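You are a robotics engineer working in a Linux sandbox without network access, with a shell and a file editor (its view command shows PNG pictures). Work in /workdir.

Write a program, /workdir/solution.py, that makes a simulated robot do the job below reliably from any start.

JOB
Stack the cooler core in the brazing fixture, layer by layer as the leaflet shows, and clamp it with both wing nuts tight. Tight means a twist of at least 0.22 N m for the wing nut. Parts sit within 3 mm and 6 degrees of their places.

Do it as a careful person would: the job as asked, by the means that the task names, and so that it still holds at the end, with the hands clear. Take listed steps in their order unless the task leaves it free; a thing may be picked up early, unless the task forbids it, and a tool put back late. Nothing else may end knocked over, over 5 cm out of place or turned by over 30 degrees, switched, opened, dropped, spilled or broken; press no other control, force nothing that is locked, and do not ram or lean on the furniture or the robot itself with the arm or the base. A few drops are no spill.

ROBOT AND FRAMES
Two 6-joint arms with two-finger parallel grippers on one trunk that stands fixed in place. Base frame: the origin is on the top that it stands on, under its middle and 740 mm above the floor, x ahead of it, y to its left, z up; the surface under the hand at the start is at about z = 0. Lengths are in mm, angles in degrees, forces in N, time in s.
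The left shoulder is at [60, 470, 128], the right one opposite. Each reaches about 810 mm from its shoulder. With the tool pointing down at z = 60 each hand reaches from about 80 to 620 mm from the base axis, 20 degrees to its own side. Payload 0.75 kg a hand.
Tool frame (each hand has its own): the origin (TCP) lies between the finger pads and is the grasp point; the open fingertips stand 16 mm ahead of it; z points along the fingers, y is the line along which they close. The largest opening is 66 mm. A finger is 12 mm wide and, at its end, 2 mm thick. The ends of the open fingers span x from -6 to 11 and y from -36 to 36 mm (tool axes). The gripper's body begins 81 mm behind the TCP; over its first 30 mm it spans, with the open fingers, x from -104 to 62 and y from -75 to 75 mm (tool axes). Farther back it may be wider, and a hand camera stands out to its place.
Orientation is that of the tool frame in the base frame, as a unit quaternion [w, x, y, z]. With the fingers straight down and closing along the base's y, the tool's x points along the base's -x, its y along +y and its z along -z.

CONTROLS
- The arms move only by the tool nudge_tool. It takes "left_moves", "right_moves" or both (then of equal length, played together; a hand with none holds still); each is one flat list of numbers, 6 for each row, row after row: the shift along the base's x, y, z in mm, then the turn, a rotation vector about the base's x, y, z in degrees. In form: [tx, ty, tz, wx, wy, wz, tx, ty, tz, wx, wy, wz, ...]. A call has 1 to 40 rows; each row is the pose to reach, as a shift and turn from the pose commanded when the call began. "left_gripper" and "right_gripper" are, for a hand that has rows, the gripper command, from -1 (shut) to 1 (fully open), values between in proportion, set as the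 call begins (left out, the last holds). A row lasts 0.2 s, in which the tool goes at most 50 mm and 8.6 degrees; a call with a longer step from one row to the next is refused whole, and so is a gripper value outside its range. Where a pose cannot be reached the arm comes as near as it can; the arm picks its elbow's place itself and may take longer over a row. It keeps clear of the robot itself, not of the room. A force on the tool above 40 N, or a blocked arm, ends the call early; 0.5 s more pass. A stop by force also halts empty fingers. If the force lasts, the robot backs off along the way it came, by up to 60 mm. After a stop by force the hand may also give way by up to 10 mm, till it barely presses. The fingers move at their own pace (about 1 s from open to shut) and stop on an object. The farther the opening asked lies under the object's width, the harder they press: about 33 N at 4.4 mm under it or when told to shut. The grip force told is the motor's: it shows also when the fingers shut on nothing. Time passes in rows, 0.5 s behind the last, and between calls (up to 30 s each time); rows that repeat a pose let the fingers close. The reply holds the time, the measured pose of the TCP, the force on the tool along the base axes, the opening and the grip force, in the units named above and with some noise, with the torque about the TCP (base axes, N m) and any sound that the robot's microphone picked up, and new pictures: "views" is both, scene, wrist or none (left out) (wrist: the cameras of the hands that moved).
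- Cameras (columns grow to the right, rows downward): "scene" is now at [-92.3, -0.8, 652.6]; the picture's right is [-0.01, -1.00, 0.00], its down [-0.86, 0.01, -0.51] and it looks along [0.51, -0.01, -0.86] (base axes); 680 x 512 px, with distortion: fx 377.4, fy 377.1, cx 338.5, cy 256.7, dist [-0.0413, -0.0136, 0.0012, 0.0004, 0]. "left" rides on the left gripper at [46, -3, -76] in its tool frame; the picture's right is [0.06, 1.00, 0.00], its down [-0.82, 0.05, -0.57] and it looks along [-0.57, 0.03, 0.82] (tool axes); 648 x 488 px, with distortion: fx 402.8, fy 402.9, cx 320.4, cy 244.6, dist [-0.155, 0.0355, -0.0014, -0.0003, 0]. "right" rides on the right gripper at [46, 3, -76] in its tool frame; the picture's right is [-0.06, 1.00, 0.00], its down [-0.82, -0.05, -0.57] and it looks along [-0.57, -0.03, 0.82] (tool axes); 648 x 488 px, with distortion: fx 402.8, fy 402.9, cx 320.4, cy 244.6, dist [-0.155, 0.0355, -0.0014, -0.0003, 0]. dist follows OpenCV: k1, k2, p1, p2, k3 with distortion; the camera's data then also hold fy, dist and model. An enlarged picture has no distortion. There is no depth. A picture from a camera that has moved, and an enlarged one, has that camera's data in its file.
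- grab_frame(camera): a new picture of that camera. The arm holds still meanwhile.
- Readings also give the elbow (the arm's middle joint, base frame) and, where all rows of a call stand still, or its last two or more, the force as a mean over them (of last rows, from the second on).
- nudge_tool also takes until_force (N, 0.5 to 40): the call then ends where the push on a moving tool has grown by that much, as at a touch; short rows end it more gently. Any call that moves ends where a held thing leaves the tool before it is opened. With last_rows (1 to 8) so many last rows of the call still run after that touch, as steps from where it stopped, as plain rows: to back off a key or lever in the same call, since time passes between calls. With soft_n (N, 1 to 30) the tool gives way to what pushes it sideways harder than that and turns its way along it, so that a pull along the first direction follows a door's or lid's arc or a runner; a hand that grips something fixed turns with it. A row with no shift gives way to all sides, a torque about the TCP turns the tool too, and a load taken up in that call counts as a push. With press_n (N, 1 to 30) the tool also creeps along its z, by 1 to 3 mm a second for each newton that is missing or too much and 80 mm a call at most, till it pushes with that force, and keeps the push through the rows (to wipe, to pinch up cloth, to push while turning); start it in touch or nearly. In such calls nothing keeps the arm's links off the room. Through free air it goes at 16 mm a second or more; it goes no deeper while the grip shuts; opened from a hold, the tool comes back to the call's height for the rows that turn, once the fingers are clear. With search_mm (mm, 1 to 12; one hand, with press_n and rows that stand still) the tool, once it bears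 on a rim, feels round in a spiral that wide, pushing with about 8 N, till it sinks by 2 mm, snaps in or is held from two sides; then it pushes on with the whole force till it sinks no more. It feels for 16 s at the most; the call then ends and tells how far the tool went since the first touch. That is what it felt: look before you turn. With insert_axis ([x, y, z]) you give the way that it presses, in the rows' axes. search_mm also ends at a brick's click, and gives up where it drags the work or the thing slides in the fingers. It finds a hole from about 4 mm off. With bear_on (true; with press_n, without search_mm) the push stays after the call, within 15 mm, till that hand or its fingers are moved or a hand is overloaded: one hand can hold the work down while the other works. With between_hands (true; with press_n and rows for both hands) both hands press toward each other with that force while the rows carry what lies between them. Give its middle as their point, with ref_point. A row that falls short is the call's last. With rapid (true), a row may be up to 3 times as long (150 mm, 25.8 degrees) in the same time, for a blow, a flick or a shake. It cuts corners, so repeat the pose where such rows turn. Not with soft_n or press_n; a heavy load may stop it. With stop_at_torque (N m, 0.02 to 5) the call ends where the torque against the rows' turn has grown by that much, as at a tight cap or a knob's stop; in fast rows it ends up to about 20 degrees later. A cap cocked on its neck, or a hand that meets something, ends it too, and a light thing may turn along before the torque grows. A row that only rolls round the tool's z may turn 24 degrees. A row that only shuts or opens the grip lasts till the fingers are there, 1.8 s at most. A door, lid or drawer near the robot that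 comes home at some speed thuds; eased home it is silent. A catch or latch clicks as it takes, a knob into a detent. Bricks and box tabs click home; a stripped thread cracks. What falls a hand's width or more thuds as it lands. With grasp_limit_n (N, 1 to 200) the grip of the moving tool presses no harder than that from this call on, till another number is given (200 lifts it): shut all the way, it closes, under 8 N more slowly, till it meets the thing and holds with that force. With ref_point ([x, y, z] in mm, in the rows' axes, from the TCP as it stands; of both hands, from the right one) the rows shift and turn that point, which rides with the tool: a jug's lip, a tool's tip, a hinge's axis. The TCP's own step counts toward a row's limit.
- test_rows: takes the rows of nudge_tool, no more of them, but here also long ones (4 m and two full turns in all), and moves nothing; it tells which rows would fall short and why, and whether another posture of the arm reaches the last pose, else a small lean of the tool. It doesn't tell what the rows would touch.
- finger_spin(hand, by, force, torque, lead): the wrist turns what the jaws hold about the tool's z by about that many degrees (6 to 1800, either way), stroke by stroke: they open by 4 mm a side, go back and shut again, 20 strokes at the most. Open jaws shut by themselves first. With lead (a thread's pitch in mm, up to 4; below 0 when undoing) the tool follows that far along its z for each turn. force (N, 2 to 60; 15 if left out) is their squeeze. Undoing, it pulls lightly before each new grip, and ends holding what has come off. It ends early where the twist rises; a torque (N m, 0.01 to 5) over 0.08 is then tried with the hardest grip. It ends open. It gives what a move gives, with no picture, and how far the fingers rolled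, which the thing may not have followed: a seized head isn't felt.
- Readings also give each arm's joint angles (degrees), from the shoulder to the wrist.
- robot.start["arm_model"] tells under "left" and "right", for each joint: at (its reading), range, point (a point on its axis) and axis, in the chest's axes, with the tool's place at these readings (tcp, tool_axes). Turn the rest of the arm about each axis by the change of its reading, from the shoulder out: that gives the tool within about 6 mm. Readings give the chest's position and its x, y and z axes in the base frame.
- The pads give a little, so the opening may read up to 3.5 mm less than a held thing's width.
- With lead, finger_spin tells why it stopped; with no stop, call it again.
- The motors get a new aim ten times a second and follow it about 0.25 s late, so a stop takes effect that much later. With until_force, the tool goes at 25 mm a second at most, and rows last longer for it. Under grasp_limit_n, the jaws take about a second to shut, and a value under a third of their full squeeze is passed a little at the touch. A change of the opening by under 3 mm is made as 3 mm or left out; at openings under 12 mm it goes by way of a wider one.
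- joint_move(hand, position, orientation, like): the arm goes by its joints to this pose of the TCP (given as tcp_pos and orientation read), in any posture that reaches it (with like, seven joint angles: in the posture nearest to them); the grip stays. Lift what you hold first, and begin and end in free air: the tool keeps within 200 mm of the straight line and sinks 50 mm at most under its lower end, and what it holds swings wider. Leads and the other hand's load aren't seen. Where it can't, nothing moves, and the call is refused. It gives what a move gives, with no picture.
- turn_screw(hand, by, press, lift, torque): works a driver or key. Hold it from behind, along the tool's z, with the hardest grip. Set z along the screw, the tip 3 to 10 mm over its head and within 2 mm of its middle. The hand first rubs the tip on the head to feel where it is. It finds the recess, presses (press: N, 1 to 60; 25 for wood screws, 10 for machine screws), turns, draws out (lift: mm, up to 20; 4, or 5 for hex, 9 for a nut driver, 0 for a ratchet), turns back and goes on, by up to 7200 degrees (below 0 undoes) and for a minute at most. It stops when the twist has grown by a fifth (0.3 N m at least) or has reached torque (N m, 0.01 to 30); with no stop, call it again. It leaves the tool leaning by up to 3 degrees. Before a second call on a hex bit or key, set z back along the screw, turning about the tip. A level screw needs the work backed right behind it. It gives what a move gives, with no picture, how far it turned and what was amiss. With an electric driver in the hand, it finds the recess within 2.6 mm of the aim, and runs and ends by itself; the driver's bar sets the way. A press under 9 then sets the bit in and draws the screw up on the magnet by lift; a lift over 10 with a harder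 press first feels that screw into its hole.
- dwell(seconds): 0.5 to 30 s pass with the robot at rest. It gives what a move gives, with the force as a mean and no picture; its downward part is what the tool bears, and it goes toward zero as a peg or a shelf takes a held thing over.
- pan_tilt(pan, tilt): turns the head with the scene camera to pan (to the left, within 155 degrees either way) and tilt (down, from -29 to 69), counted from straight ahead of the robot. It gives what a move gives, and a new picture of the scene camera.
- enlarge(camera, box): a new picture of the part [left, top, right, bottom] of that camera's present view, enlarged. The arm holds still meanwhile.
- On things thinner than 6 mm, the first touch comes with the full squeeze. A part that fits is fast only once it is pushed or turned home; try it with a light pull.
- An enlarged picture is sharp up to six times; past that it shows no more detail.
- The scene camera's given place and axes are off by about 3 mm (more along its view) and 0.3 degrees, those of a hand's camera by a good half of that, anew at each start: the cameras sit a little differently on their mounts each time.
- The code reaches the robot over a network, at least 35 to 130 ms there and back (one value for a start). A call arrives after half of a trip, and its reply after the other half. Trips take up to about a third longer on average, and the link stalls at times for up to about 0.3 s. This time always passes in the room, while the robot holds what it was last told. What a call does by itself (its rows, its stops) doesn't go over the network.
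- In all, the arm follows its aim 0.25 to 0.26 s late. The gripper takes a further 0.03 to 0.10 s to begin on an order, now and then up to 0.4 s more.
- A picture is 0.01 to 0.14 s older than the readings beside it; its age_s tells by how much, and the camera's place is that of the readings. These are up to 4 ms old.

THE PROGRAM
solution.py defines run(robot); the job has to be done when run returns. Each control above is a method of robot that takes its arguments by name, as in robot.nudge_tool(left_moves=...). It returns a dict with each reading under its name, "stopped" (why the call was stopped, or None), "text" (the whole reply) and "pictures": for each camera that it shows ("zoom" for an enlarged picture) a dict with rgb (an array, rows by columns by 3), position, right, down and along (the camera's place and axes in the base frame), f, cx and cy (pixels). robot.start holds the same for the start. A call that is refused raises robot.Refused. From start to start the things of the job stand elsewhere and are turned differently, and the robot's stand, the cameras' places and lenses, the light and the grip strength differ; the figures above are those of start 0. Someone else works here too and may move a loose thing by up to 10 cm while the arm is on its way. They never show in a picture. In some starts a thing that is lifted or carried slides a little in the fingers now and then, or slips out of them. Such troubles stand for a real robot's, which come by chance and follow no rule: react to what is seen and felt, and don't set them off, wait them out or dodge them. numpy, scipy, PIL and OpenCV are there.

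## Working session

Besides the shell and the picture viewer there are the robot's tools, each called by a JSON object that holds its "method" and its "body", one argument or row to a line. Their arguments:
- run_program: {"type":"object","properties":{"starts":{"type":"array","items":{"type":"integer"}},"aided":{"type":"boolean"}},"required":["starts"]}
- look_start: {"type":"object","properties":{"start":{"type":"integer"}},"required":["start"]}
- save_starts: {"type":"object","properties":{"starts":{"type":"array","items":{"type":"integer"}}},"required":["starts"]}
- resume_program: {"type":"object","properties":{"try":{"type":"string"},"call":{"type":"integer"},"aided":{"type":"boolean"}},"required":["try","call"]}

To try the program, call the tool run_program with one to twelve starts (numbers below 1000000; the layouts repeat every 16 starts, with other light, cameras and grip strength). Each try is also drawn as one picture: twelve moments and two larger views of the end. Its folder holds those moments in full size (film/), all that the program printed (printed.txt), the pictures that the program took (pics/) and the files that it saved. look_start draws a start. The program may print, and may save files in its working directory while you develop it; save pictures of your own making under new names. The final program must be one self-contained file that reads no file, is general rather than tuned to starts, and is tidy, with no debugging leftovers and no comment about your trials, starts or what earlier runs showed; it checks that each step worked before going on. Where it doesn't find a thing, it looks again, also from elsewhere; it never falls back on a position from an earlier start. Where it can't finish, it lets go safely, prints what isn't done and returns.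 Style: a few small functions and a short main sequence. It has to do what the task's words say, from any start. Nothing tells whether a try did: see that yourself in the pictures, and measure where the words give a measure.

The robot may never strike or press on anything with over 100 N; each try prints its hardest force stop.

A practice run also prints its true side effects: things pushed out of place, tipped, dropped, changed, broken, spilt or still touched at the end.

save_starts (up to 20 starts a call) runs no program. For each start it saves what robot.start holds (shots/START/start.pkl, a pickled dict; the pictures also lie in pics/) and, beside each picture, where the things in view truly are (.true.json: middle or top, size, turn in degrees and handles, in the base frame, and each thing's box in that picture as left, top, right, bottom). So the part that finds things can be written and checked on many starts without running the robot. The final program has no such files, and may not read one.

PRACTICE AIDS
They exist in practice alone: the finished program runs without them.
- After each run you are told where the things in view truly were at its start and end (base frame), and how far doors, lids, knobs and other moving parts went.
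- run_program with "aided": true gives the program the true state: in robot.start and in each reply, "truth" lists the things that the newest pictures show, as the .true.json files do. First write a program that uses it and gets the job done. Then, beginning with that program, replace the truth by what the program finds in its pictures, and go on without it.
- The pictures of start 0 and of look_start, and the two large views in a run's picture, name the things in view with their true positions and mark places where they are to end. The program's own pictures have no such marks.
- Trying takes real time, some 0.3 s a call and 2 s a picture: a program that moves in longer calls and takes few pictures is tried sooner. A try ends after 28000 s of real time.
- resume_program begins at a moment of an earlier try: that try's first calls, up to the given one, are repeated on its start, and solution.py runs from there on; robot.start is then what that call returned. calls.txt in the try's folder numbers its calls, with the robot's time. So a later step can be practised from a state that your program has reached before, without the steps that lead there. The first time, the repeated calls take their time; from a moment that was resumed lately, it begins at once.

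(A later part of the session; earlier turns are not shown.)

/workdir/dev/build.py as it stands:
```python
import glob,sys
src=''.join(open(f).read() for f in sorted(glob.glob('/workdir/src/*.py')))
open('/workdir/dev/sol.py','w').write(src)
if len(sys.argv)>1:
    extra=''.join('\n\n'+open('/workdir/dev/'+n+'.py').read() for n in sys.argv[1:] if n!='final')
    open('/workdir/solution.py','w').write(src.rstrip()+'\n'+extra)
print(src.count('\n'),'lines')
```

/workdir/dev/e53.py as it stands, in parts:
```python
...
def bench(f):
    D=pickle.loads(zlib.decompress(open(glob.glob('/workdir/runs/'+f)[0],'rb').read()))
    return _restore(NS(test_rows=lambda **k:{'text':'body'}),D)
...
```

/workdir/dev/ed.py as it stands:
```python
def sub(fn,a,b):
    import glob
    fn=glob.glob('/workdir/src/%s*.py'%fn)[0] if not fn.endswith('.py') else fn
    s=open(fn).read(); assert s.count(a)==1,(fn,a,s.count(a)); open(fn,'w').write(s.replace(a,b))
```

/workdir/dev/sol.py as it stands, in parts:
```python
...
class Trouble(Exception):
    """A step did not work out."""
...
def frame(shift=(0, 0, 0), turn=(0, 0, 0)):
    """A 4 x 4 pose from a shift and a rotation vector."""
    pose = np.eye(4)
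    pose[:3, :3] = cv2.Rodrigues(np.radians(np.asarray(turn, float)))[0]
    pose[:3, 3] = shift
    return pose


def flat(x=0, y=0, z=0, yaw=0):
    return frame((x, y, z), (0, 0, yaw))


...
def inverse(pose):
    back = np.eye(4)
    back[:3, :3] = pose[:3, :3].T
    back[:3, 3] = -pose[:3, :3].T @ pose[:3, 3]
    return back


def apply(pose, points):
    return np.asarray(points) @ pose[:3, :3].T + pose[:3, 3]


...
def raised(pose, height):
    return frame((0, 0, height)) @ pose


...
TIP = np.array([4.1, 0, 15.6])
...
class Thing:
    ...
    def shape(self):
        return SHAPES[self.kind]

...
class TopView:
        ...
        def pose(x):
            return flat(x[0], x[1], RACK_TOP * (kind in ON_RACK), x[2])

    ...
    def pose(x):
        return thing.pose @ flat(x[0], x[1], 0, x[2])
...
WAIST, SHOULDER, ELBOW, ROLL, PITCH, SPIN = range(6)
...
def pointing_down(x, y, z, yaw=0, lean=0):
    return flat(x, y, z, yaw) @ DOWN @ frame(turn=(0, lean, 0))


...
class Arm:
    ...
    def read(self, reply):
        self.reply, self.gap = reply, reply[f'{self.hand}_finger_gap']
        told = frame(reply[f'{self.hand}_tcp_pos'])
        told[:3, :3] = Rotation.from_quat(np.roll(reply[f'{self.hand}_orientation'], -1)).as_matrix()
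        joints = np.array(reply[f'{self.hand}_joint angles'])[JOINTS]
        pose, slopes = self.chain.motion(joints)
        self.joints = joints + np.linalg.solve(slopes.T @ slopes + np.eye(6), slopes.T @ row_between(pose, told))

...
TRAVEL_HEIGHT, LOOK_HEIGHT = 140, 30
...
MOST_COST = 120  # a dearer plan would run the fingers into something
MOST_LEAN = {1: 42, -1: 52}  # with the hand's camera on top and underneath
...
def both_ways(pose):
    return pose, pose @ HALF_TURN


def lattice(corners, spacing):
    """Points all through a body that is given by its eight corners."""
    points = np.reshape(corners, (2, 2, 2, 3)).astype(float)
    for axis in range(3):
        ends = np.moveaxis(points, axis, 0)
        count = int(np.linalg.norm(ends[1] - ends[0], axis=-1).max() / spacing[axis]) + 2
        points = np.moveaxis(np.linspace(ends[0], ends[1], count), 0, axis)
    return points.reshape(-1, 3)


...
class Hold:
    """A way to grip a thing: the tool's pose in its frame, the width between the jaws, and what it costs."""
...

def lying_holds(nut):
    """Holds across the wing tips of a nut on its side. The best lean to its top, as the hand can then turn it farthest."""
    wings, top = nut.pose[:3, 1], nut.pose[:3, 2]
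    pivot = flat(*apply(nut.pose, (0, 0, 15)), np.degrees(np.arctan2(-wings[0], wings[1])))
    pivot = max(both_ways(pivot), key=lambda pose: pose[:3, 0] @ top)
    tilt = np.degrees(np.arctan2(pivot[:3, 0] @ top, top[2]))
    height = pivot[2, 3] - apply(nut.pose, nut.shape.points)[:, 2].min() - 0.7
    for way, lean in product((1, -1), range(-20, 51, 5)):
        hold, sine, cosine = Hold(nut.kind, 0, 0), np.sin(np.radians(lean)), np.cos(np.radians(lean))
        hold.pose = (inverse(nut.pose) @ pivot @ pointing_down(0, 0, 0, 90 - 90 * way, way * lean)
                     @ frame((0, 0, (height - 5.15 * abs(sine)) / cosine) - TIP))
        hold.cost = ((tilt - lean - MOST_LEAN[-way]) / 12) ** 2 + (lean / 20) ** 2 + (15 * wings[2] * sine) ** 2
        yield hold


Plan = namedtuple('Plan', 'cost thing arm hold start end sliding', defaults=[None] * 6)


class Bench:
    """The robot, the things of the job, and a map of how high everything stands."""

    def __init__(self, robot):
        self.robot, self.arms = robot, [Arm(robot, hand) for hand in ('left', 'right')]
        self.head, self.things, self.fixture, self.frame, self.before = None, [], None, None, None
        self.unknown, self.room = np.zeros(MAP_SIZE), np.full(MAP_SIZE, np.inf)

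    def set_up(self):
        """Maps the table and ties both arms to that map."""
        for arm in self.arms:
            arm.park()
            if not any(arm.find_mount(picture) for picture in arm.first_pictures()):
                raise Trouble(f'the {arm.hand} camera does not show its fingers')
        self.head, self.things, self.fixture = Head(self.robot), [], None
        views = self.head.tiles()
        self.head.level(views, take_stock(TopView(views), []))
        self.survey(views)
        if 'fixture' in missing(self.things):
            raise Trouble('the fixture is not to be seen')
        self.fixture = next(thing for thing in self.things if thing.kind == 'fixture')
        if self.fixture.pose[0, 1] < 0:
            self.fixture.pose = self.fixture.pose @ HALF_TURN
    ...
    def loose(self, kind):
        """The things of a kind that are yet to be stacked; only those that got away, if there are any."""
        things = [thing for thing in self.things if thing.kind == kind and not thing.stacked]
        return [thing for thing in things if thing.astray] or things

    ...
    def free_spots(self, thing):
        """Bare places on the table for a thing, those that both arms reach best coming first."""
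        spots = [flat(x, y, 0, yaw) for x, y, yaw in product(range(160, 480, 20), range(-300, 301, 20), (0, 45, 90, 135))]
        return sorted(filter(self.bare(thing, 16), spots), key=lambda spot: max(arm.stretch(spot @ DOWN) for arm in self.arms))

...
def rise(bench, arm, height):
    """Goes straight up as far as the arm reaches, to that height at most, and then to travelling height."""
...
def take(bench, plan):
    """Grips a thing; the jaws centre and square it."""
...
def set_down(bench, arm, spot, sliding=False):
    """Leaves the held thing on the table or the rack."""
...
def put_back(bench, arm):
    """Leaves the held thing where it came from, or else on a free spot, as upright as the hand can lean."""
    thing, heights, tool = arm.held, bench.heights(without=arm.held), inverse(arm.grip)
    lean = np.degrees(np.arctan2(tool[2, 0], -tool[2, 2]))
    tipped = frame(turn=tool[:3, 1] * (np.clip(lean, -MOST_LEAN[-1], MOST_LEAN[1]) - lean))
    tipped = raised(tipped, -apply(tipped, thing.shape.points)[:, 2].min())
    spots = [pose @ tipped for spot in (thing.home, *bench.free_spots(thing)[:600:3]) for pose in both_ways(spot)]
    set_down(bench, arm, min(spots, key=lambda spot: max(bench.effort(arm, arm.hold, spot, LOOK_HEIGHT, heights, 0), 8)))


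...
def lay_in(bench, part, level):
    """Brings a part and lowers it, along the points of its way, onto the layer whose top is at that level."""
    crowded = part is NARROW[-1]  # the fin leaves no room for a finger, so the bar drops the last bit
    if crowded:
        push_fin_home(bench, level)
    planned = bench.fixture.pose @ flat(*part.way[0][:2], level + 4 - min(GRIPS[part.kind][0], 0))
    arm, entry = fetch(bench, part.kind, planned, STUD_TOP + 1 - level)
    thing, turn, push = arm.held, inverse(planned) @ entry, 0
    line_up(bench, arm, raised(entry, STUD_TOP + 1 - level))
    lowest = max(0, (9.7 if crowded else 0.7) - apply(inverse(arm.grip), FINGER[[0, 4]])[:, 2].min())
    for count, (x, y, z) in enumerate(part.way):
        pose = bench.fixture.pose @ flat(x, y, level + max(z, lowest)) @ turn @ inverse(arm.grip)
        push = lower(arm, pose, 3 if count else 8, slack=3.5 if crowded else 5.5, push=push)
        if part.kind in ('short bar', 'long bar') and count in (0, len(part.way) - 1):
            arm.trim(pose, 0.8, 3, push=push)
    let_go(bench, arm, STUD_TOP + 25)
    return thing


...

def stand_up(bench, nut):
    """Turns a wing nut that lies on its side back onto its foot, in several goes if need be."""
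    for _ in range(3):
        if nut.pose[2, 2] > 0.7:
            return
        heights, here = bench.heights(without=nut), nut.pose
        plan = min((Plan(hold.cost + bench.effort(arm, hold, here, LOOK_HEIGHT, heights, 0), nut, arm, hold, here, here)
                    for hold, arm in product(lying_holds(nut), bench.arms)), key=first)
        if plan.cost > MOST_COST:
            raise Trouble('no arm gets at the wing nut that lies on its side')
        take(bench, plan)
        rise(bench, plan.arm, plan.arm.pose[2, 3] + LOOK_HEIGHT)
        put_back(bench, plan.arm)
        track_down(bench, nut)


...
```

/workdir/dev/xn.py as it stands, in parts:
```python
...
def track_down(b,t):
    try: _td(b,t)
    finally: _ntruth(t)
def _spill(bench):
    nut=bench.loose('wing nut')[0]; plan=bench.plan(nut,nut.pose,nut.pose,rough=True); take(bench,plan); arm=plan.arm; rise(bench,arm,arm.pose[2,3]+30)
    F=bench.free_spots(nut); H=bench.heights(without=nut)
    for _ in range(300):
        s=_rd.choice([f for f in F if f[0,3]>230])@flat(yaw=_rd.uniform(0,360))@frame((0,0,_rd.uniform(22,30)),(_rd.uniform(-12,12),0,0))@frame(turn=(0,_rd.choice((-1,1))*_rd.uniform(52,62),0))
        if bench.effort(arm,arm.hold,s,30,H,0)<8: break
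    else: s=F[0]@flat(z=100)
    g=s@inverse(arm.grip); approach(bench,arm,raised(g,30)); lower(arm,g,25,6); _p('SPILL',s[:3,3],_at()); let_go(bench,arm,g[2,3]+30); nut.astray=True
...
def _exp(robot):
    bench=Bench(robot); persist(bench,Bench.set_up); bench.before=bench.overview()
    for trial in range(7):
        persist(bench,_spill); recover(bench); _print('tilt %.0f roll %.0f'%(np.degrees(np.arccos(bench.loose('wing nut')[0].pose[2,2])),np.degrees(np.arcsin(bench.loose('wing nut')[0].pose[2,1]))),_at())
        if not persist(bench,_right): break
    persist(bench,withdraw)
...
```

{"method": "run_program", "body": {
  "starts": [252,257]
}}

```text
start 252: the program ran to its end; ended at 193 s after 92 calls; force stops 0; side effects: none; picture: runs/050_start252/film.png
truly, at the start (base frame, mm): thick side plate middle [491.0, -172.0, 15.0], turned -91.0 degrees; short bar middle [175.0, -158.0, 5.0], turned -7.0 degrees; short bar middle [126.0, 37.0, 5.0], turned 29.0 degrees; wide fin middle [318.0, 317.0, 5.0], turned 86.0 degrees; thin parting sheet middle [406.0, -170.0, 13.0], turned -91.0 degrees; long bar middle [509.0, 402.0, 5.0], turned 130.0 degrees; long bar middle [450.0, 218.0, 5.0], turned -85.0 degrees; narrow fin middle [397.0, 250.0, 5.0], turned -89.0 degrees; thin parting sheet middle [321.0, -168.0, 13.0], turned -91.0 degrees; short bar middle [570.0, 261.0, 5.0], turned -158.0 degrees; short bar middle [538.0, 133.0, 5.0], turned -120.0 degrees; wide fin middle [135.0, 275.0, 5.0], turned 80.0 degrees; thick side plate middle [236.0, -165.0, 15.0], turned -91.0 degrees; graphite block middle [463.0, 28.0, 5.0], turned 89.0 degrees; pressure bar middle [586.0, -17.0, 5.0], turned 102.0 degrees; wing nut middle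 [320.0, -303.0, 10.0], turned 37.0 degrees
truly, at the end (base frame, mm): thick side plate middle [491.0, -172.0, 15.0], turned -91.0 degrees; short bar middle [175.0, -158.0, 5.0], turned -7.0 degrees; short bar middle [126.0, 37.0, 5.0], turned 29.0 degrees; wide fin middle [318.0, 317.0, 5.0], turned 86.0 degrees; thin parting sheet middle [406.0, -170.0, 13.0], turned -91.0 degrees; long bar middle [509.0, 402.0, 5.0], turned 130.0 degrees; long bar middle [450.0, 218.0, 5.0], turned -85.0 degrees; narrow fin middle [397.0, 250.0, 5.0], turned -89.0 degrees; thin parting sheet middle [320.0, -168.0, 13.0], turned -91.0 degrees; short bar middle [570.0, 261.0, 5.0], turned -158.0 degrees; short bar middle [538.0, 133.0, 5.0], turned -120.0 degrees; wide fin middle [135.0, 275.0, 5.0], turned 80.0 degrees; thick side plate middle [236.0, -165.0, 15.0], turned -91.0 degrees; graphite block middle [463.0, 28.0, 5.0], turned 89.0 degrees; pressure bar middle [586.0, -17.0, 5.0], turned 102.0 degrees; wing nut middle [320.0, -303.0, 10.0], turned 37.0 degrees
Trouble: the wing nut slipped out of the right hand.
y", line 1943, in g
    if before: before(*a,**k)
               ~~~~~~^^^^^^^^
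  File "solution.py", line 1969, in <lambda>
    _traced(None,'take',lambda b,p:_p(' take',p.arm.hand,p.thing.kind,p.start[:3,3],'yaw %.0f hold'%yaw_of(p.start),(p.hold.pose@frame(TIP))[:3,3],'lean %.0f'%np.degrees(np.arccos(-p.hold.pose[2,2])),'cost %.1f'%p.cost,'SLIDE'*bool(p.sliding),'to',p.end[:3,3],_at()),lambda r,b,p:_p(' took gap',p.arm.gap,'force',p.arm.reply[p.arm.hand+'_grasp_force'],_at()))
                                              ^^^^^^^^^^
AttributeError: 'NoneType' object has no attribute 'hand'

calls 93 real 148 s

start 257: the program ran to its end; ended at 3038 s after 1185 calls; force stops 0; side effects: none; picture: runs/050_start257/film.png
truly, at the start (base frame, mm): thick side plate middle [452.0, -215.0, 15.0], turned -90.0 degrees; short bar middle [378.0, -417.0, 5.0], turned 61.0 degrees; short bar middle [297.0, -396.0, 5.0], turned -128.0 degrees; wide fin middle [288.0, 302.0, 5.0], turned -83.0 degrees; thin parting sheet middle [367.0, -215.0, 13.0], turned -90.0 degrees; long bar middle [519.0, 333.0, 5.0], turned -152.0 degrees; long bar middle [438.0, 163.0, 5.0], turned -90.0 degrees; narrow fin middle [378.0, 288.0, 5.0], turned -94.0 degrees; thin parting sheet middle [282.0, -215.0, 13.0], turned -90.0 degrees; short bar middle [477.0, -94.0, 5.0], turned 65.0 degrees; short bar middle [400.0, -62.0, 5.0], turned 101.0 degrees; wide fin middle [145.0, 271.0, 5.0], turned -171.0 degrees; thick side plate middle [197.0, -215.0, 15.0], turned -90.0 degrees; graphite block middle [359.0, 52.0, 5.0], turned -80.0 degrees; pressure bar middle [505.0, 88.0, 5.0], turned 110.0 degrees; wing nut middle [431.0, -340.0, 10.0], turned 50.0 degrees
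truly, at the end (base frame, mm): thick side plate middle [452.0, -215.0, 15.0], turned -90.0 degrees; short bar middle [378.0, -417.0, 5.0], turned 61.0 degrees; short bar middle [297.0, -396.0, 5.0], turned -128.0 degrees; wide fin middle [288.0, 302.0, 5.0], turned -83.0 degrees; thin parting sheet middle [367.0, -215.0, 13.0], turned -90.0 degrees; long bar middle [519.0, 333.0, 5.0], turned -152.0 degrees; long bar middle [438.0, 163.0, 5.0], turned -90.0 degrees; narrow fin middle [378.0, 288.0, 5.0], turned -94.0 degrees; thin parting sheet middle [282.0, -215.0, 13.0], turned -90.0 degrees; short bar middle [477.0, -94.0, 5.0], turned 65.0 degrees; short bar middle [400.0, -62.0, 5.0], turned 101.0 degrees; wide fin middle [145.0, 271.0, 5.0], turned -171.0 degrees; thick side plate middle [197.0, -215.0, 15.0], turned -90.0 degrees; graphite block middle [359.0, 52.0, 5.0], turned -80.0 degrees; pressure bar middle [505.0, 88.0, 5.0], turned 110.0 degrees; wing nut middle [431.0, -340.0, 10.0], turned 50.0 degrees
tilt 125 roll 1 @98 t228
NOT UPRIGHT @206 t511
Trouble: not upright.
upright @331 t839
tilt 125 roll -1 @375 t943
upright @410 t1030
tilt 122 roll 1 @454 t1138
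upright @560 t1410
tilt 125 roll 1 @609 t1536
upright @643 t1624
tilt 127 roll 1 @687 t1732
NOT UPRIGHT @796 t2021
Trouble: not upright.
NOT UPRIGHT @923 t2356
Trouble: not upright.
upright @1018 t2612
tilt 123 roll 5 @1068 t2738
upright @1101 t2821
tilt 91 roll 1 @1146 t2931
upright @1180 t3014
calls 1186 real 2312 s
```

```bash
cd /workdir; cut -c1-150 runs/050_start257/trace.txt | sed -n '/SPILL/,$p' | grep -a "take \|took\|tracked\|SPILL\|TROUBLE\|trim" | sed 's/wing nut//; s/ to \[.*\]//' | head -90; tail -25 runs/050_start252/trace.txt | head -12 | cut -c1-170
```

```text
SPILL [320.  -60.   28.2] @68 t164
  tracked  [337.5 -75.6   6.7] ypr [-38.9 -54.6 178.6] @87 t205
 take right  [331.3 -70.3  12.5] yaw -39 hold [-1.1 -0.  15.1] lean 95 cost 22.1  @98 t228
  trim z3 [-0.8 -0.3 -0.4 -0.1  0.   0.2] @105
 took gap 39.0 force 9.4 @106 t249
  tracked  [276.7 -41.9   7.1] ypr [-172.9  -56.7  174.2] @130 t306
 take left  [285.1 -41.9  12.6] yaw -173 hold [-3.  -0.2 17.3] lean 128 cost 40.3  @130 t306
  trim z1 [-0.  -0.   2.5 -0.1 -0.1  0.1] @144
 took gap 39.0 force 9.9 @145 t354
  tracked  [309.5 -51.6   6.5] ypr [-135.9  -55.4 -178.7] @170 t412
 take left  [315.2 -45.7  12.2] yaw -136 hold [-1.9  0.  16.9] lean 135 cost 47.6  @170 t412
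  trim z1 [-0.5 -0.1  0.2  0.2 -0.3 -0.1] @182
 took gap 39.0 force 10.3 @183 t457
  tracked  [308.1 -54.    6.6] ypr [-135.5  -55.7 -179.9] @206 t511
TROUBLE @206 t511 Trouble: not upright.
  tracked  [307.9 -54.2   7. ] ypr [-134.1  -56.5  176.7] @220 t557
 take left  [314.1 -48.6  12.5] yaw -134 hold [-2.1 -0.1 17. ] lean 133 cost 50.3  @231 t579
  trim z2 [-0.3 -0.2 -0.  -0.   0.1 -0.1] @238
 took gap 39.0 force 9.4 @239 t601
  tracked  [312.2 -56.4   7.2] ypr [-130.4  -57.1 -175.7] @262 t654
 take left  [317.  -49.5  12.7] yaw -130 hold [-1.4  0.1 16.8] lean 143 cost 58.3  @262 t654
  trim z3 [-0.8 -0.2  0.6 -0.1  0.8 -0.1] @273
 took gap 39.0 force 10.3 @274 t697
  tracked  [316.7 -49.7   8.3] ypr [-128.5  -85.9  170.6] @297 t750
 take right  [324.1 -43.    8.9] yaw -129 hold [-7.5 -0.1 15.5] lean 94 cost 12.2  @297 t750
  trim z0 [ 0.5  0.7  0.   0.2 -0.2 -0.1] @305
 took gap 39.0 force 9.8 @306 t781
  tracked  [324.9 -44.4  10.2] ypr [-28.2   0.2  -0.6] @331 t839
 take right  [324.8 -44.5   0.2] yaw 152 hold [0. 0. 4.] lean 0 cost 0.0  @331 t839
  trim z6 [ 0.2  0.5 -0.2  0.2 -0.1  0.2] @338
 took gap 39.0 force 9.7 @339 t864
SPILL [440.   40.   27.2] @345 t879
  tracked  [441.3  16.7   6.7] ypr [ -86.2  -55.2 -178.2] @364 t920
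 take right  [440.5  24.9  12.4] yaw -86 hold [-0.8  0.  15. ] lean 90 cost 13.0  @375 t943
  trim z4 [ 0.2  0.7  0.   0.1 -0.1  0.1] @382
 took gap 39.0 force 9.8 @383 t964
  tracked  [326.2 -45.5  10.1] ypr [-30.7   0.7   0.6] @410 t1030
 take right  [326.2 -45.4   0.1] yaw -31 hold [0.  0.  4.3] lean 8 cost 6.0  @410 t1030
  trim z5 [ 0.1  0.6 -0.  -0.  -0.1  0.1] @418
 took gap 37.7 force 9.8 @419 t1063
SPILL [ 360.  -100.    26.8] @424 t1076
  tracked  [337.3 -90.3   6.7] ypr [151.7 -58.4 178.7] @443 t1116
 take left  [344.6 -94.5  11.9] yaw 152 hold [-1. -0. 15.] lean 92 cost 19.4  @454 t1138
  trim z3 [-0.3 -0.2  0.2 -0.4 -0.  -0.2] @465
 took gap 39.0 force 10.5 @466 t1166
  tracked  [308.4 -56.7   6.8] ypr [-126.4  -58.5 -179.7] @490 t1223
 take left  [313.4 -49.8  12. ] yaw -126 hold [-1.1  0.  16.4] lean 141 cost 56.6  @490 t1223
  trim z2 [ 0.2 -0.7  0.1 -0.1 -0.3  0.1] @501
 took gap 39.0 force 9.9 @502 t1266
  tracked  [316.4 -45.3   8.6] ypr [-170.7  -83.2 -147.8] @527 t1324
 take right  [323.8 -38.7   9.6] yaw -171 hold [-7.   0.4 15.7] lean 96 cost 13.3  @527 t1324
  trim z1 [ 0.5 -0.1  0.   0.1  0.1 -0. ] @534
 took gap 39.0 force 9.1 @535 t1353
  tracked  [303.1 -41.3  10.1] ypr [-1.6 -1.   1.1] @560 t1410
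 take left  [303.2 -41.1   0.1] yaw 178 hold [0. 0. 4.] lean 0 cost 0.0  @560 t1410
  trim z5 [-0.9 -0.2 -0.  -0.2  0.  -0.1] @571
 took gap 38.0 force 9.8 @572 t1453
SPILL [460.    0.   27.6] @578 t1470
  tracked  [449.5  24.7   7.1] ypr [-59.2  54.6 177.8] @598 t1514
 take left  [454.   17.9  12.9] yaw -59 hold [ 0.9 -0.  15. ] lean 90 cost 13.3  @609 t1536
  trim z4 [-0.5 -0.7  0.1 -0.3 -0.1  0.3] @616
 took gap 39.0 force 9.9 @617 t1558
  tracked  [323.3 -37.1  10.4] ypr [45.1 -0.1  0.6] @643 t1624
 take right  [323.2 -37.    0.4] yaw 45 hold [0. 0. 4.] lean 0 cost 0.0  @643 t1624
  trim z4 [-0.2  0.5 -0.5  0.2  0.  -0. ] @650
 took gap 39.0 force 9.5 @651 t1653
SPILL [460.    0.   27.9] @657 t1668
  tracked  [458.7 -24.4   7.3] ypr [-83.3 -53.  178.5] @676 t1709
 take right  [458.  -16.5  13.3] yaw -83 hold [-1.6 -0.  15.3] lean 102 cost 19.0  @687 t1732
  trim z5 [ 0.3  0.3  0.   0.2 -0.2  0.1] @694
 took gap 39.0 force 9.8 @695 t1752
  tracked  [277.5 -41.6   7.4] ypr [   7.5   60.4 -173.1] @722 t1819
 take left  [286.2 -41.6  12.3] yaw 8 hold [ 3.6  0.2 17. ] lean 119 cost 31.5  @722 t1819
  trim z2 [-0.9 -0.2 -0.8 -0.2  0.  -0. ] @735
 took gap 39.0 force 10.3 @736 t1866
  tracked  [307.9 -55.    6.7] ypr [-130.8  -58.7  176.4] @762 t1925
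 take left  [313.9 -49.   11.9] yaw -131 hold [-1.7 -0.1 16.8] lean 136 cost 49.8  @762 t1925
  trim z2 [-0.2 -0.5 -0.  -0.   0.1  0.1] @772
 took gap 39.0 force 10.0 @773 t1966
  tracked  [307.7 -51.9   7.5] ypr [-154.2  -66.4 -170.8] @796 t2021
TROUBLE @796 t2021 Trouble: not upright.
  tracked  [307.9 -51.6   6.7] ypr [-154.3  -67.1 -170.3] @810 t2065
 take right  [315.3 -46.1  10.5] yaw -154 hold [-4.2  0.3 16.8] lean 113 cost 25.5  @821 t2087
  trim z0 [-0.4 -0.8 -0.  -0.   0.1 -0.3] @829
 took gap 39.0 force 9.9 @830 t2112
  tracked  [282.8 -39.9   6.8] ypr [   3.8   60.9 -175.3] @855 t2170
 take right  [291.5 -40.1  11.6] yaw 4 hold [ 3.3  0.2 16.8] lean 119 cost 31.1  @855 t2170
  trim z2 [ 0.1 -0.4 -0.   0.2  0.1 -0.2] @861
 took gap 39.0 force 9.7 @862 t2197
  tracked  [281.2 -40.7   7.2] ypr [-170.4  -58.2  173.5] @886 t2254
  hunt wing nut [ 356.8 -172.7   10.9] ypr [123.3  63.4 -68.5] @81 t170
  fit 30 @81 track_down q 0.82/180 s 0.79 x [ 0.3  0.3  0.3  0.3 -0.  -0.8]
  tracked wing nut [ 356.5 -172.9   10.5] ypr [122.7  62.7 -68.7] @81 t170
survey @92 t192 missing []
Traceback (most recent call last):
  File "solution.py", line 1995, in run
    try: fn(_Rec(robot))
         ~~^^^^^^^^^^^^^
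  File "solution.py", line 2032, in _exp
    persist(bench,_spill); recover(bench); _print('tilt %.0f roll %.0f'%(np.degrees(np.arccos(bench.loose('wing nut')[0].pose[2,2])),np.degrees(np.arcsin(bench.loose('win
    ~~~~~~~^^^^^^^^^^^^^^
  File "solution.py", line 1860, in persist
```

```bash
cd /workdir/dev; python3 - <<'E'
from ed import sub
sub('60','''def lying_holds(nut):
    """Holds across the wing tips of a nut on its side. The best lean to its top, as the hand can then turn it farthest."""
    wings, top = nut.pose[:3, 1], nut.pose[:3, 2]
    pivot = flat(*apply(nut.pose, (0, 0, 15)), np.degrees(np.arctan2(-wings[0], wings[1])))
    pivot = max(both_ways(pivot), key=lambda pose: pose[:3, 0] @ top)
    tilt = np.degrees(np.arctan2(pivot[:3, 0] @ top, top[2]))
    height = pivot[2, 3] - apply(nut.pose, nut.shape.points)[:, 2].min() - 0.7
    for way, lean in product((1, -1), range(-20, 51, 5)):
        hold, sine, cosine = Hold(nut.kind, 0, 0), np.sin(np.radians(lean)), np.cos(np.radians(lean))
        hold.pose = (inverse(nut.pose) @ pivot @ pointing_down(0, 0, 0, 90 - 90 * way, way * lean)
                     @ frame((0, 0, (height - 5.15 * abs(sine)) / cosine) - TIP))
        hold.cost = ((tilt - lean - MOST_LEAN[-way]) / 12) ** 2 + (lean / 20) ** 2 + (15 * wings[2] * sine) ** 2
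        yield hold


''','')
sub('80','''def stand_up(bench, nut):
    """Turns a wing nut that lies on its side back onto its foot, in several goes if need be."""
    for _ in range(3):
        if nut.pose[2, 2] > 0.7:
            return
        heights, here = bench.heights(without=nut), nut.pose
        plan = min((Plan(hold.cost + bench.effort(arm, hold, here, LOOK_HEIGHT, heights, 0), nut, arm, hold, here, here)
                    for hold, arm in product(lying_holds(nut), bench.arms)), key=first)
        if plan.cost > MOST_COST:
            raise Trouble('no arm gets at the wing nut that lies on its side')
        take(bench, plan)
        rise(bench, plan.arm, plan.arm.pose[2, 3] + LOOK_HEIGHT)
        put_back(bench, plan.arm)
        track_down(bench, nut)
''','''def lying_holds(nut):
    """Holds across the wing tips of a nut on its side. Those that lean far enough to its top can stand it up."""
    wings, top = nut.pose[:3, 1], nut.pose[:3, 2]
    pivot = flat(*apply(nut.pose, (0, 0, 15)), np.degrees(np.arctan2(-wings[0], wings[1])))
    pivot = max(both_ways(pivot), key=lambda pose: pose[:3, 0] @ top)
    tilt = np.degrees(np.arctan2(pivot[:3, 0] @ top, top[2]))
    height = pivot[2, 3] - lowest(nut, nut.pose) - 0.7
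    for way, lean in product((1, -1), range(-20, 51, 5)):
        hold, sine, cosine = Hold(nut.kind, 0, 0), np.sin(np.radians(lean)), np.cos(np.radians(lean))
        hold.pose = (inverse(nut.pose) @ pivot @ pointing_down(0, 0, 0, 90 - 90 * way, way * lean)
                     @ frame((0, 0, (height - 5.15 * abs(sine)) / cosine) - TIP))
        hold.rights = tilt - lean - MOST_LEAN[-way] < 40
        hold.cost = 25 * (not hold.rights) + (lean / 20) ** 2 + (15 * wings[2] * sine) ** 2
        yield hold


def stand_up(bench, nut):
    """Turns a wing nut that lies on its side back onto its foot, after moving it as it lies if need be."""
    def plan_at(pose):
        return min((Plan(hold.cost + bench.effort(arm, hold, pose, LOOK_HEIGHT, heights, 0), nut, arm, hold, pose, pose)
                    for hold, arm in product(ways, bench.arms)), key=first)

    def awkwardness(pose):
        effort = bench.effort(plan.arm, plan.hold, pose, LOOK_HEIGHT, heights, 0)
        return effort + plan_at(pose).cost if effort < MOST_COST else effort
    for _ in range(3):
        if nut.pose[2, 2] > 0.7:
            return
        heights, ways = bench.heights(without=nut), list(lying_holds(nut))
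        plan, lying = plan_at(nut.pose), frame(-np.r_[nut.pose[:2, 3], lowest(nut, nut.pose)]) @ nut.pose
        if plan.cost > MOST_COST:
            raise Trouble('no arm gets at the wing nut that lies on its side')
        take(bench, plan)
        rise(bench, plan.arm, plan.arm.pose[2, 3] + LOOK_HEIGHT)
        if plan.hold.rights:
            put_back(bench, plan.arm)
        else:
            spots = [pose @ lying for spot in bench.free_spots(nut)[:200:5] for pose in both_ways(spot)]
            set_down(bench, plan.arm, min(spots, key=awkwardness))
        track_down(bench, nut)
''')
sub('70',"    tipped = raised(tipped, -apply(tipped, thing.shape.points)[:, 2].min())\n","    tipped = raised(tipped, -lowest(thing, tipped))\n")
sub('70',"    lowest = max(0, (9.7","    least = max(0, (9.7")
sub('70',"level + max(z, lowest))","level + max(z, least))")
sub('60','''def lattice(''','''def lowest(thing, pose):
    return apply(pose, thing.shape.points)[:, 2].min()


def lattice(''')
s=open('xn.py').read()
s=s.replace("range(7)","range(3)").replace("_rd.uniform(22,30)),(_rd.uniform(-12,12),0,0))","_rd.uniform(14,20)),(_rd.uniform(-12,12),0,0))").replace("_rd.uniform(52,62)","_rd.uniform(56,70)")
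s=s.replace("    nut=bench.loose('wing nut')[0]; plan=","    nut=bench.loose('wing nut')[0]\n    if nut.pose[2,2]<.7: return\n    plan=")
open('xn.py','w').write(s)
E
python3 build.py dbg xn
```

```text
1907 lines
```

{"method": "run_program", "body": {
  "starts": [252,257],
  "aided": true
}}

```text
start 252: the program ran to its end; ended at 985 s after 445 calls; force stops 0; side effects: none; picture: runs/051_start252/film.png
truly, at the start (base frame, mm): thick side plate middle [491.0, -172.0, 15.0], turned -91.0 degrees; short bar middle [175.0, -158.0, 5.0], turned -7.0 degrees; short bar middle [126.0, 37.0, 5.0], turned 29.0 degrees; wide fin middle [318.0, 317.0, 5.0], turned 86.0 degrees; thin parting sheet middle [406.0, -170.0, 13.0], turned -91.0 degrees; long bar middle [509.0, 402.0, 5.0], turned 130.0 degrees; long bar middle [450.0, 218.0, 5.0], turned -85.0 degrees; narrow fin middle [397.0, 250.0, 5.0], turned -89.0 degrees; thin parting sheet middle [321.0, -168.0, 13.0], turned -91.0 degrees; short bar middle [570.0, 261.0, 5.0], turned -158.0 degrees; short bar middle [538.0, 133.0, 5.0], turned -120.0 degrees; wide fin middle [135.0, 275.0, 5.0], turned 80.0 degrees; thick side plate middle [236.0, -165.0, 15.0], turned -91.0 degrees; graphite block middle [463.0, 28.0, 5.0], turned 89.0 degrees; pressure bar middle [586.0, -17.0, 5.0], turned 102.0 degrees; wing nut middle [320.0, -303.0, 10.0], turned 37.0 degrees
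truly, at the end (base frame, mm): thick side plate middle [491.0, -172.0, 15.0], turned -91.0 degrees; short bar middle [175.0, -158.0, 5.0], turned -7.0 degrees; short bar middle [126.0, 37.0, 5.0], turned 29.0 degrees; wide fin middle [318.0, 317.0, 5.0], turned 86.0 degrees; thin parting sheet middle [406.0, -169.0, 13.0], turned -92.0 degrees; long bar middle [509.0, 402.0, 5.0], turned 130.0 degrees; long bar middle [450.0, 218.0, 5.0], turned -85.0 degrees; narrow fin middle [397.0, 250.0, 5.0], turned -89.0 degrees; thin parting sheet middle [321.0, -168.0, 13.0], turned -91.0 degrees; short bar middle [570.0, 261.0, 5.0], turned -158.0 degrees; short bar middle [538.0, 133.0, 5.0], turned -120.0 degrees; wide fin middle [135.0, 275.0, 5.0], turned 80.0 degrees; thick side plate middle [236.0, -165.0, 15.0], turned -91.0 degrees; graphite block middle [463.0, 28.0, 5.0], turned 89.0 degrees; pressure bar middle [586.0, -17.0, 5.0], turned 102.0 degrees; wing nut middle [320.0, -303.0, 10.0], turned 37.0 degrees
tilt 125 roll -0 @97 t209
Trouble: the wing nut slipped out of the right hand.
upright @178 t358
tilt 124 roll -2 @228 t482
upright @264 t562
tilt 95 roll -21 @314 t684
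Trouble: the jaws closed to 10 mm on the wing nut.
upright @441 t961
calls 446 real 850 s

start 257: the program ran to its end; ended at 832 s after 329 calls; force stops 0; side effects: none; picture: runs/051_start257/film.png
truly, at the start (base frame, mm): thick side plate middle [452.0, -215.0, 15.0], turned -90.0 degrees; short bar middle [378.0, -417.0, 5.0], turned 61.0 degrees; short bar middle [297.0, -396.0, 5.0], turned -128.0 degrees; wide fin middle [288.0, 302.0, 5.0], turned -83.0 degrees; thin parting sheet middle [367.0, -215.0, 13.0], turned -90.0 degrees; long bar middle [519.0, 333.0, 5.0], turned -152.0 degrees; long bar middle [438.0, 163.0, 5.0], turned -90.0 degrees; narrow fin middle [378.0, 288.0, 5.0], turned -94.0 degrees; thin parting sheet middle [282.0, -215.0, 13.0], turned -90.0 degrees; short bar middle [477.0, -94.0, 5.0], turned 65.0 degrees; short bar middle [400.0, -62.0, 5.0], turned 101.0 degrees; wide fin middle [145.0, 271.0, 5.0], turned -171.0 degrees; thick side plate middle [197.0, -215.0, 15.0], turned -90.0 degrees; graphite block middle [359.0, 52.0, 5.0], turned -80.0 degrees; pressure bar middle [505.0, 88.0, 5.0], turned 110.0 degrees; wing nut middle [431.0, -340.0, 10.0], turned 50.0 degrees
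truly, at the end (base frame, mm): thick side plate middle [452.0, -215.0, 15.0], turned -90.0 degrees; short bar middle [378.0, -417.0, 5.0], turned 61.0 degrees; short bar middle [297.0, -396.0, 5.0], turned -128.0 degrees; wide fin middle [288.0, 302.0, 5.0], turned -83.0 degrees; thin parting sheet middle [367.0, -215.0, 13.0], turned -90.0 degrees; long bar middle [519.0, 333.0, 5.0], turned -152.0 degrees; long bar middle [438.0, 163.0, 5.0], turned -90.0 degrees; narrow fin middle [378.0, 288.0, 5.0], turned -94.0 degrees; thin parting sheet middle [282.0, -215.0, 13.0], turned -90.0 degrees; short bar middle [477.0, -94.0, 5.0], turned 65.0 degrees; short bar middle [400.0, -62.0, 5.0], turned 101.0 degrees; wide fin middle [145.0, 271.0, 5.0], turned -171.0 degrees; thick side plate middle [197.0, -215.0, 15.0], turned -90.0 degrees; graphite block middle [359.0, 52.0, 5.0], turned -80.0 degrees; pressure bar middle [505.0, 88.0, 5.0], turned 110.0 degrees; wing nut middle [431.0, -340.0, 10.0], turned 50.0 degrees
tilt 121 roll -2 @96 t223
upright @128 t301
tilt 119 roll -3 @174 t420
upright @243 t606
tilt 126 roll 1 @288 t718
upright @325 t808
calls 330 real 677 s
```

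```bash
cd /workdir; cut -c1-150 runs/051_start252/trace.txt | sed -n '/SPILL/,$p' | grep -a "take \|took\|tracked\|SPILL\|TROUBLE\|trim\|look_at" | sed 's/wing nut//; s/ to \[.*\]//' | head -60
```

```text
SPILL [ 440.  -300.    15.7] @69 t151
  tracked  [ 453.7 -318.4    6.4] ypr [ 125.7   55.  -179.1] @86 t186
 take right  [ 449.  -311.7   12.2] yaw 126 hold [ 0.6  0.  15. ] lean 90 cost 3.1  @97 t209
  fit 32 @102 look_at/hand  q 0.88/101 s 0.85 x [ 1.  -1.   0.  -0.6  0.1 -0.1]
  trim z4 [-0.8 -0.   0.   0.1 -0.1  0.1] @104
 took gap 39.1 force 9.7 @105 t225
TROUBLE @115 t235 Trouble: the  slipped out of the right hand.
  tracked  [ 353.  -273.5    8.8] ypr [-42.7 -85.4 -44.4] @128 t260
 take right  [ 353.5 -283.4    8.2] yaw -43 hold [-9.4  0.5 14.5] lean 87 cost 0.0  @139 t283
  fit 35 @144 look_at/hand  q 0.79/98 s 0.81 x [-0.5  0.   1.1 -0.4  0.1 -1.3]
  trim z1 [ 0.4  0.2 -0.   0.   0.   0.1] @146
 took gap 39.1 force 9.4 @147 t300
  tracked  [157.9 -43.1  12.7] ypr [41.4 -0.  -0. ] @178 t358
 take left  [157.9 -43.1   2.7] yaw 41 hold [0. 0. 4.] lean 0 cost 0.0  @178 t358
  fit 38 @187 look_at/hand  q 0.84/109 s 0.84 x [-1.  -0.4 -0.6 -0.  -0.   0.1]
  trim z6 [ 0.2  0.1 -1.8  0.2 -0.  -0. ] @189
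 took gap 39.1 force 10.3 @190 t399
SPILL [360.  -20.   16.7] @197 t419
  tracked  [363.2  -0.4   8.5] ypr [  74.5  -55.5 -175.7] @217 t460
 take left  [361.8  -8.5  14.1] yaw 75 hold [-1.3  0.  15. ] lean 89 cost 3.2  @228 t482
  fit 41 @233 look_at/hand  q 0.72/100 s 0.74 x [-1.3 -0.3  0.9 -0.6  0.3  0.3]
  trim z4 [ 0.5 -0.2  0.  -0.   0.2  0.1] @235
 took gap 39.1 force 10.2 @236 t501
  tracked  [163.5 -79.1  12.4] ypr [42.6 -0.  -0. ] @264 t562
 take left  [163.5 -79.1   2.4] yaw 43 hold [0. 0. 4.] lean 0 cost 0.0  @264 t562
  fit 44 @273 look_at/hand  q 0.86/107 s 0.84 x [-0.5 -0.4 -0.5 -0.   0.   1.1]
  trim z6 [ 0.2  0.4 -1.9  0.5  0.1 -0.1] @276
 took gap 39.1 force 9.7 @277 t606
SPILL [360.   60.   17.6] @284 t622
  tracked  [349.   48.7   9.4] ypr [ 155.4  -68.6 -103. ] @303 t661
 take left  [354.9  56.7  10.2] yaw 155 hold [-6.4  2.4 13.8] lean 80 cost 2.5  @314 t684
  fit 47 @319 look_at/hand  q 0.85/117 s 0.80 x [ 0.2  0.4  0.8 -0.2  1.5  0.7]
  trim z3 [-0.2  0.6 -0.   0.   0.  -0. ] @321
TROUBLE @322 t705 Trouble: the jaws closed to 10 mm on the .
  tracked  [363.6  48.5   8.7] ypr [ 106.7   84.9 -156.9] @338 t740
 take left  [364.7  58.4   9.6] yaw 107 hold [ 7.3  0.3 15.6] lean 95 cost 25.0  @349 t763
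  fit 50 @354 look_at/hand  q 0.78/104 s 0.76 x [ 1.2 -0.7  0.4 -0.9 -0.7 -0.9]
  trim z2 [-1.  -0.1  0.7  0.1 -0.4  0. ] @359
 took gap 38.9 force 10.3 @360 t787
  tracked  [178.6  -9.8  12.3] ypr [-52.9  86.7  44.2] @394 t854
 take left  [179.8   0.1  11.9] yaw -53 hold [ 9.2 -0.4 14.6] lean 88 cost 0.0  @394 t854
  fit 53 @402 look_at/hand  q 0.83/103 s 0.85 x [ 4.   0.8  0.4 -0.3 -1.  -0.5]
  fit 54 @404 look_at/hand  q 0.86/105 s 0.85 x [ 1.  -0.   0.2  0.1 -0.6 -0.8]
  trim z2 [-2.5 -1.9 -0.  -0.3 -0.3 -0.1] @411
 took gap 39.1 force 9.7 @412 t904
  tracked  [167.  -77.6  12.2] ypr [43.2  0.3  1.5] @441 t961
```

```bash
cd /workdir/dev; python3 build.py dbg x0
```

```text
1907 lines
```

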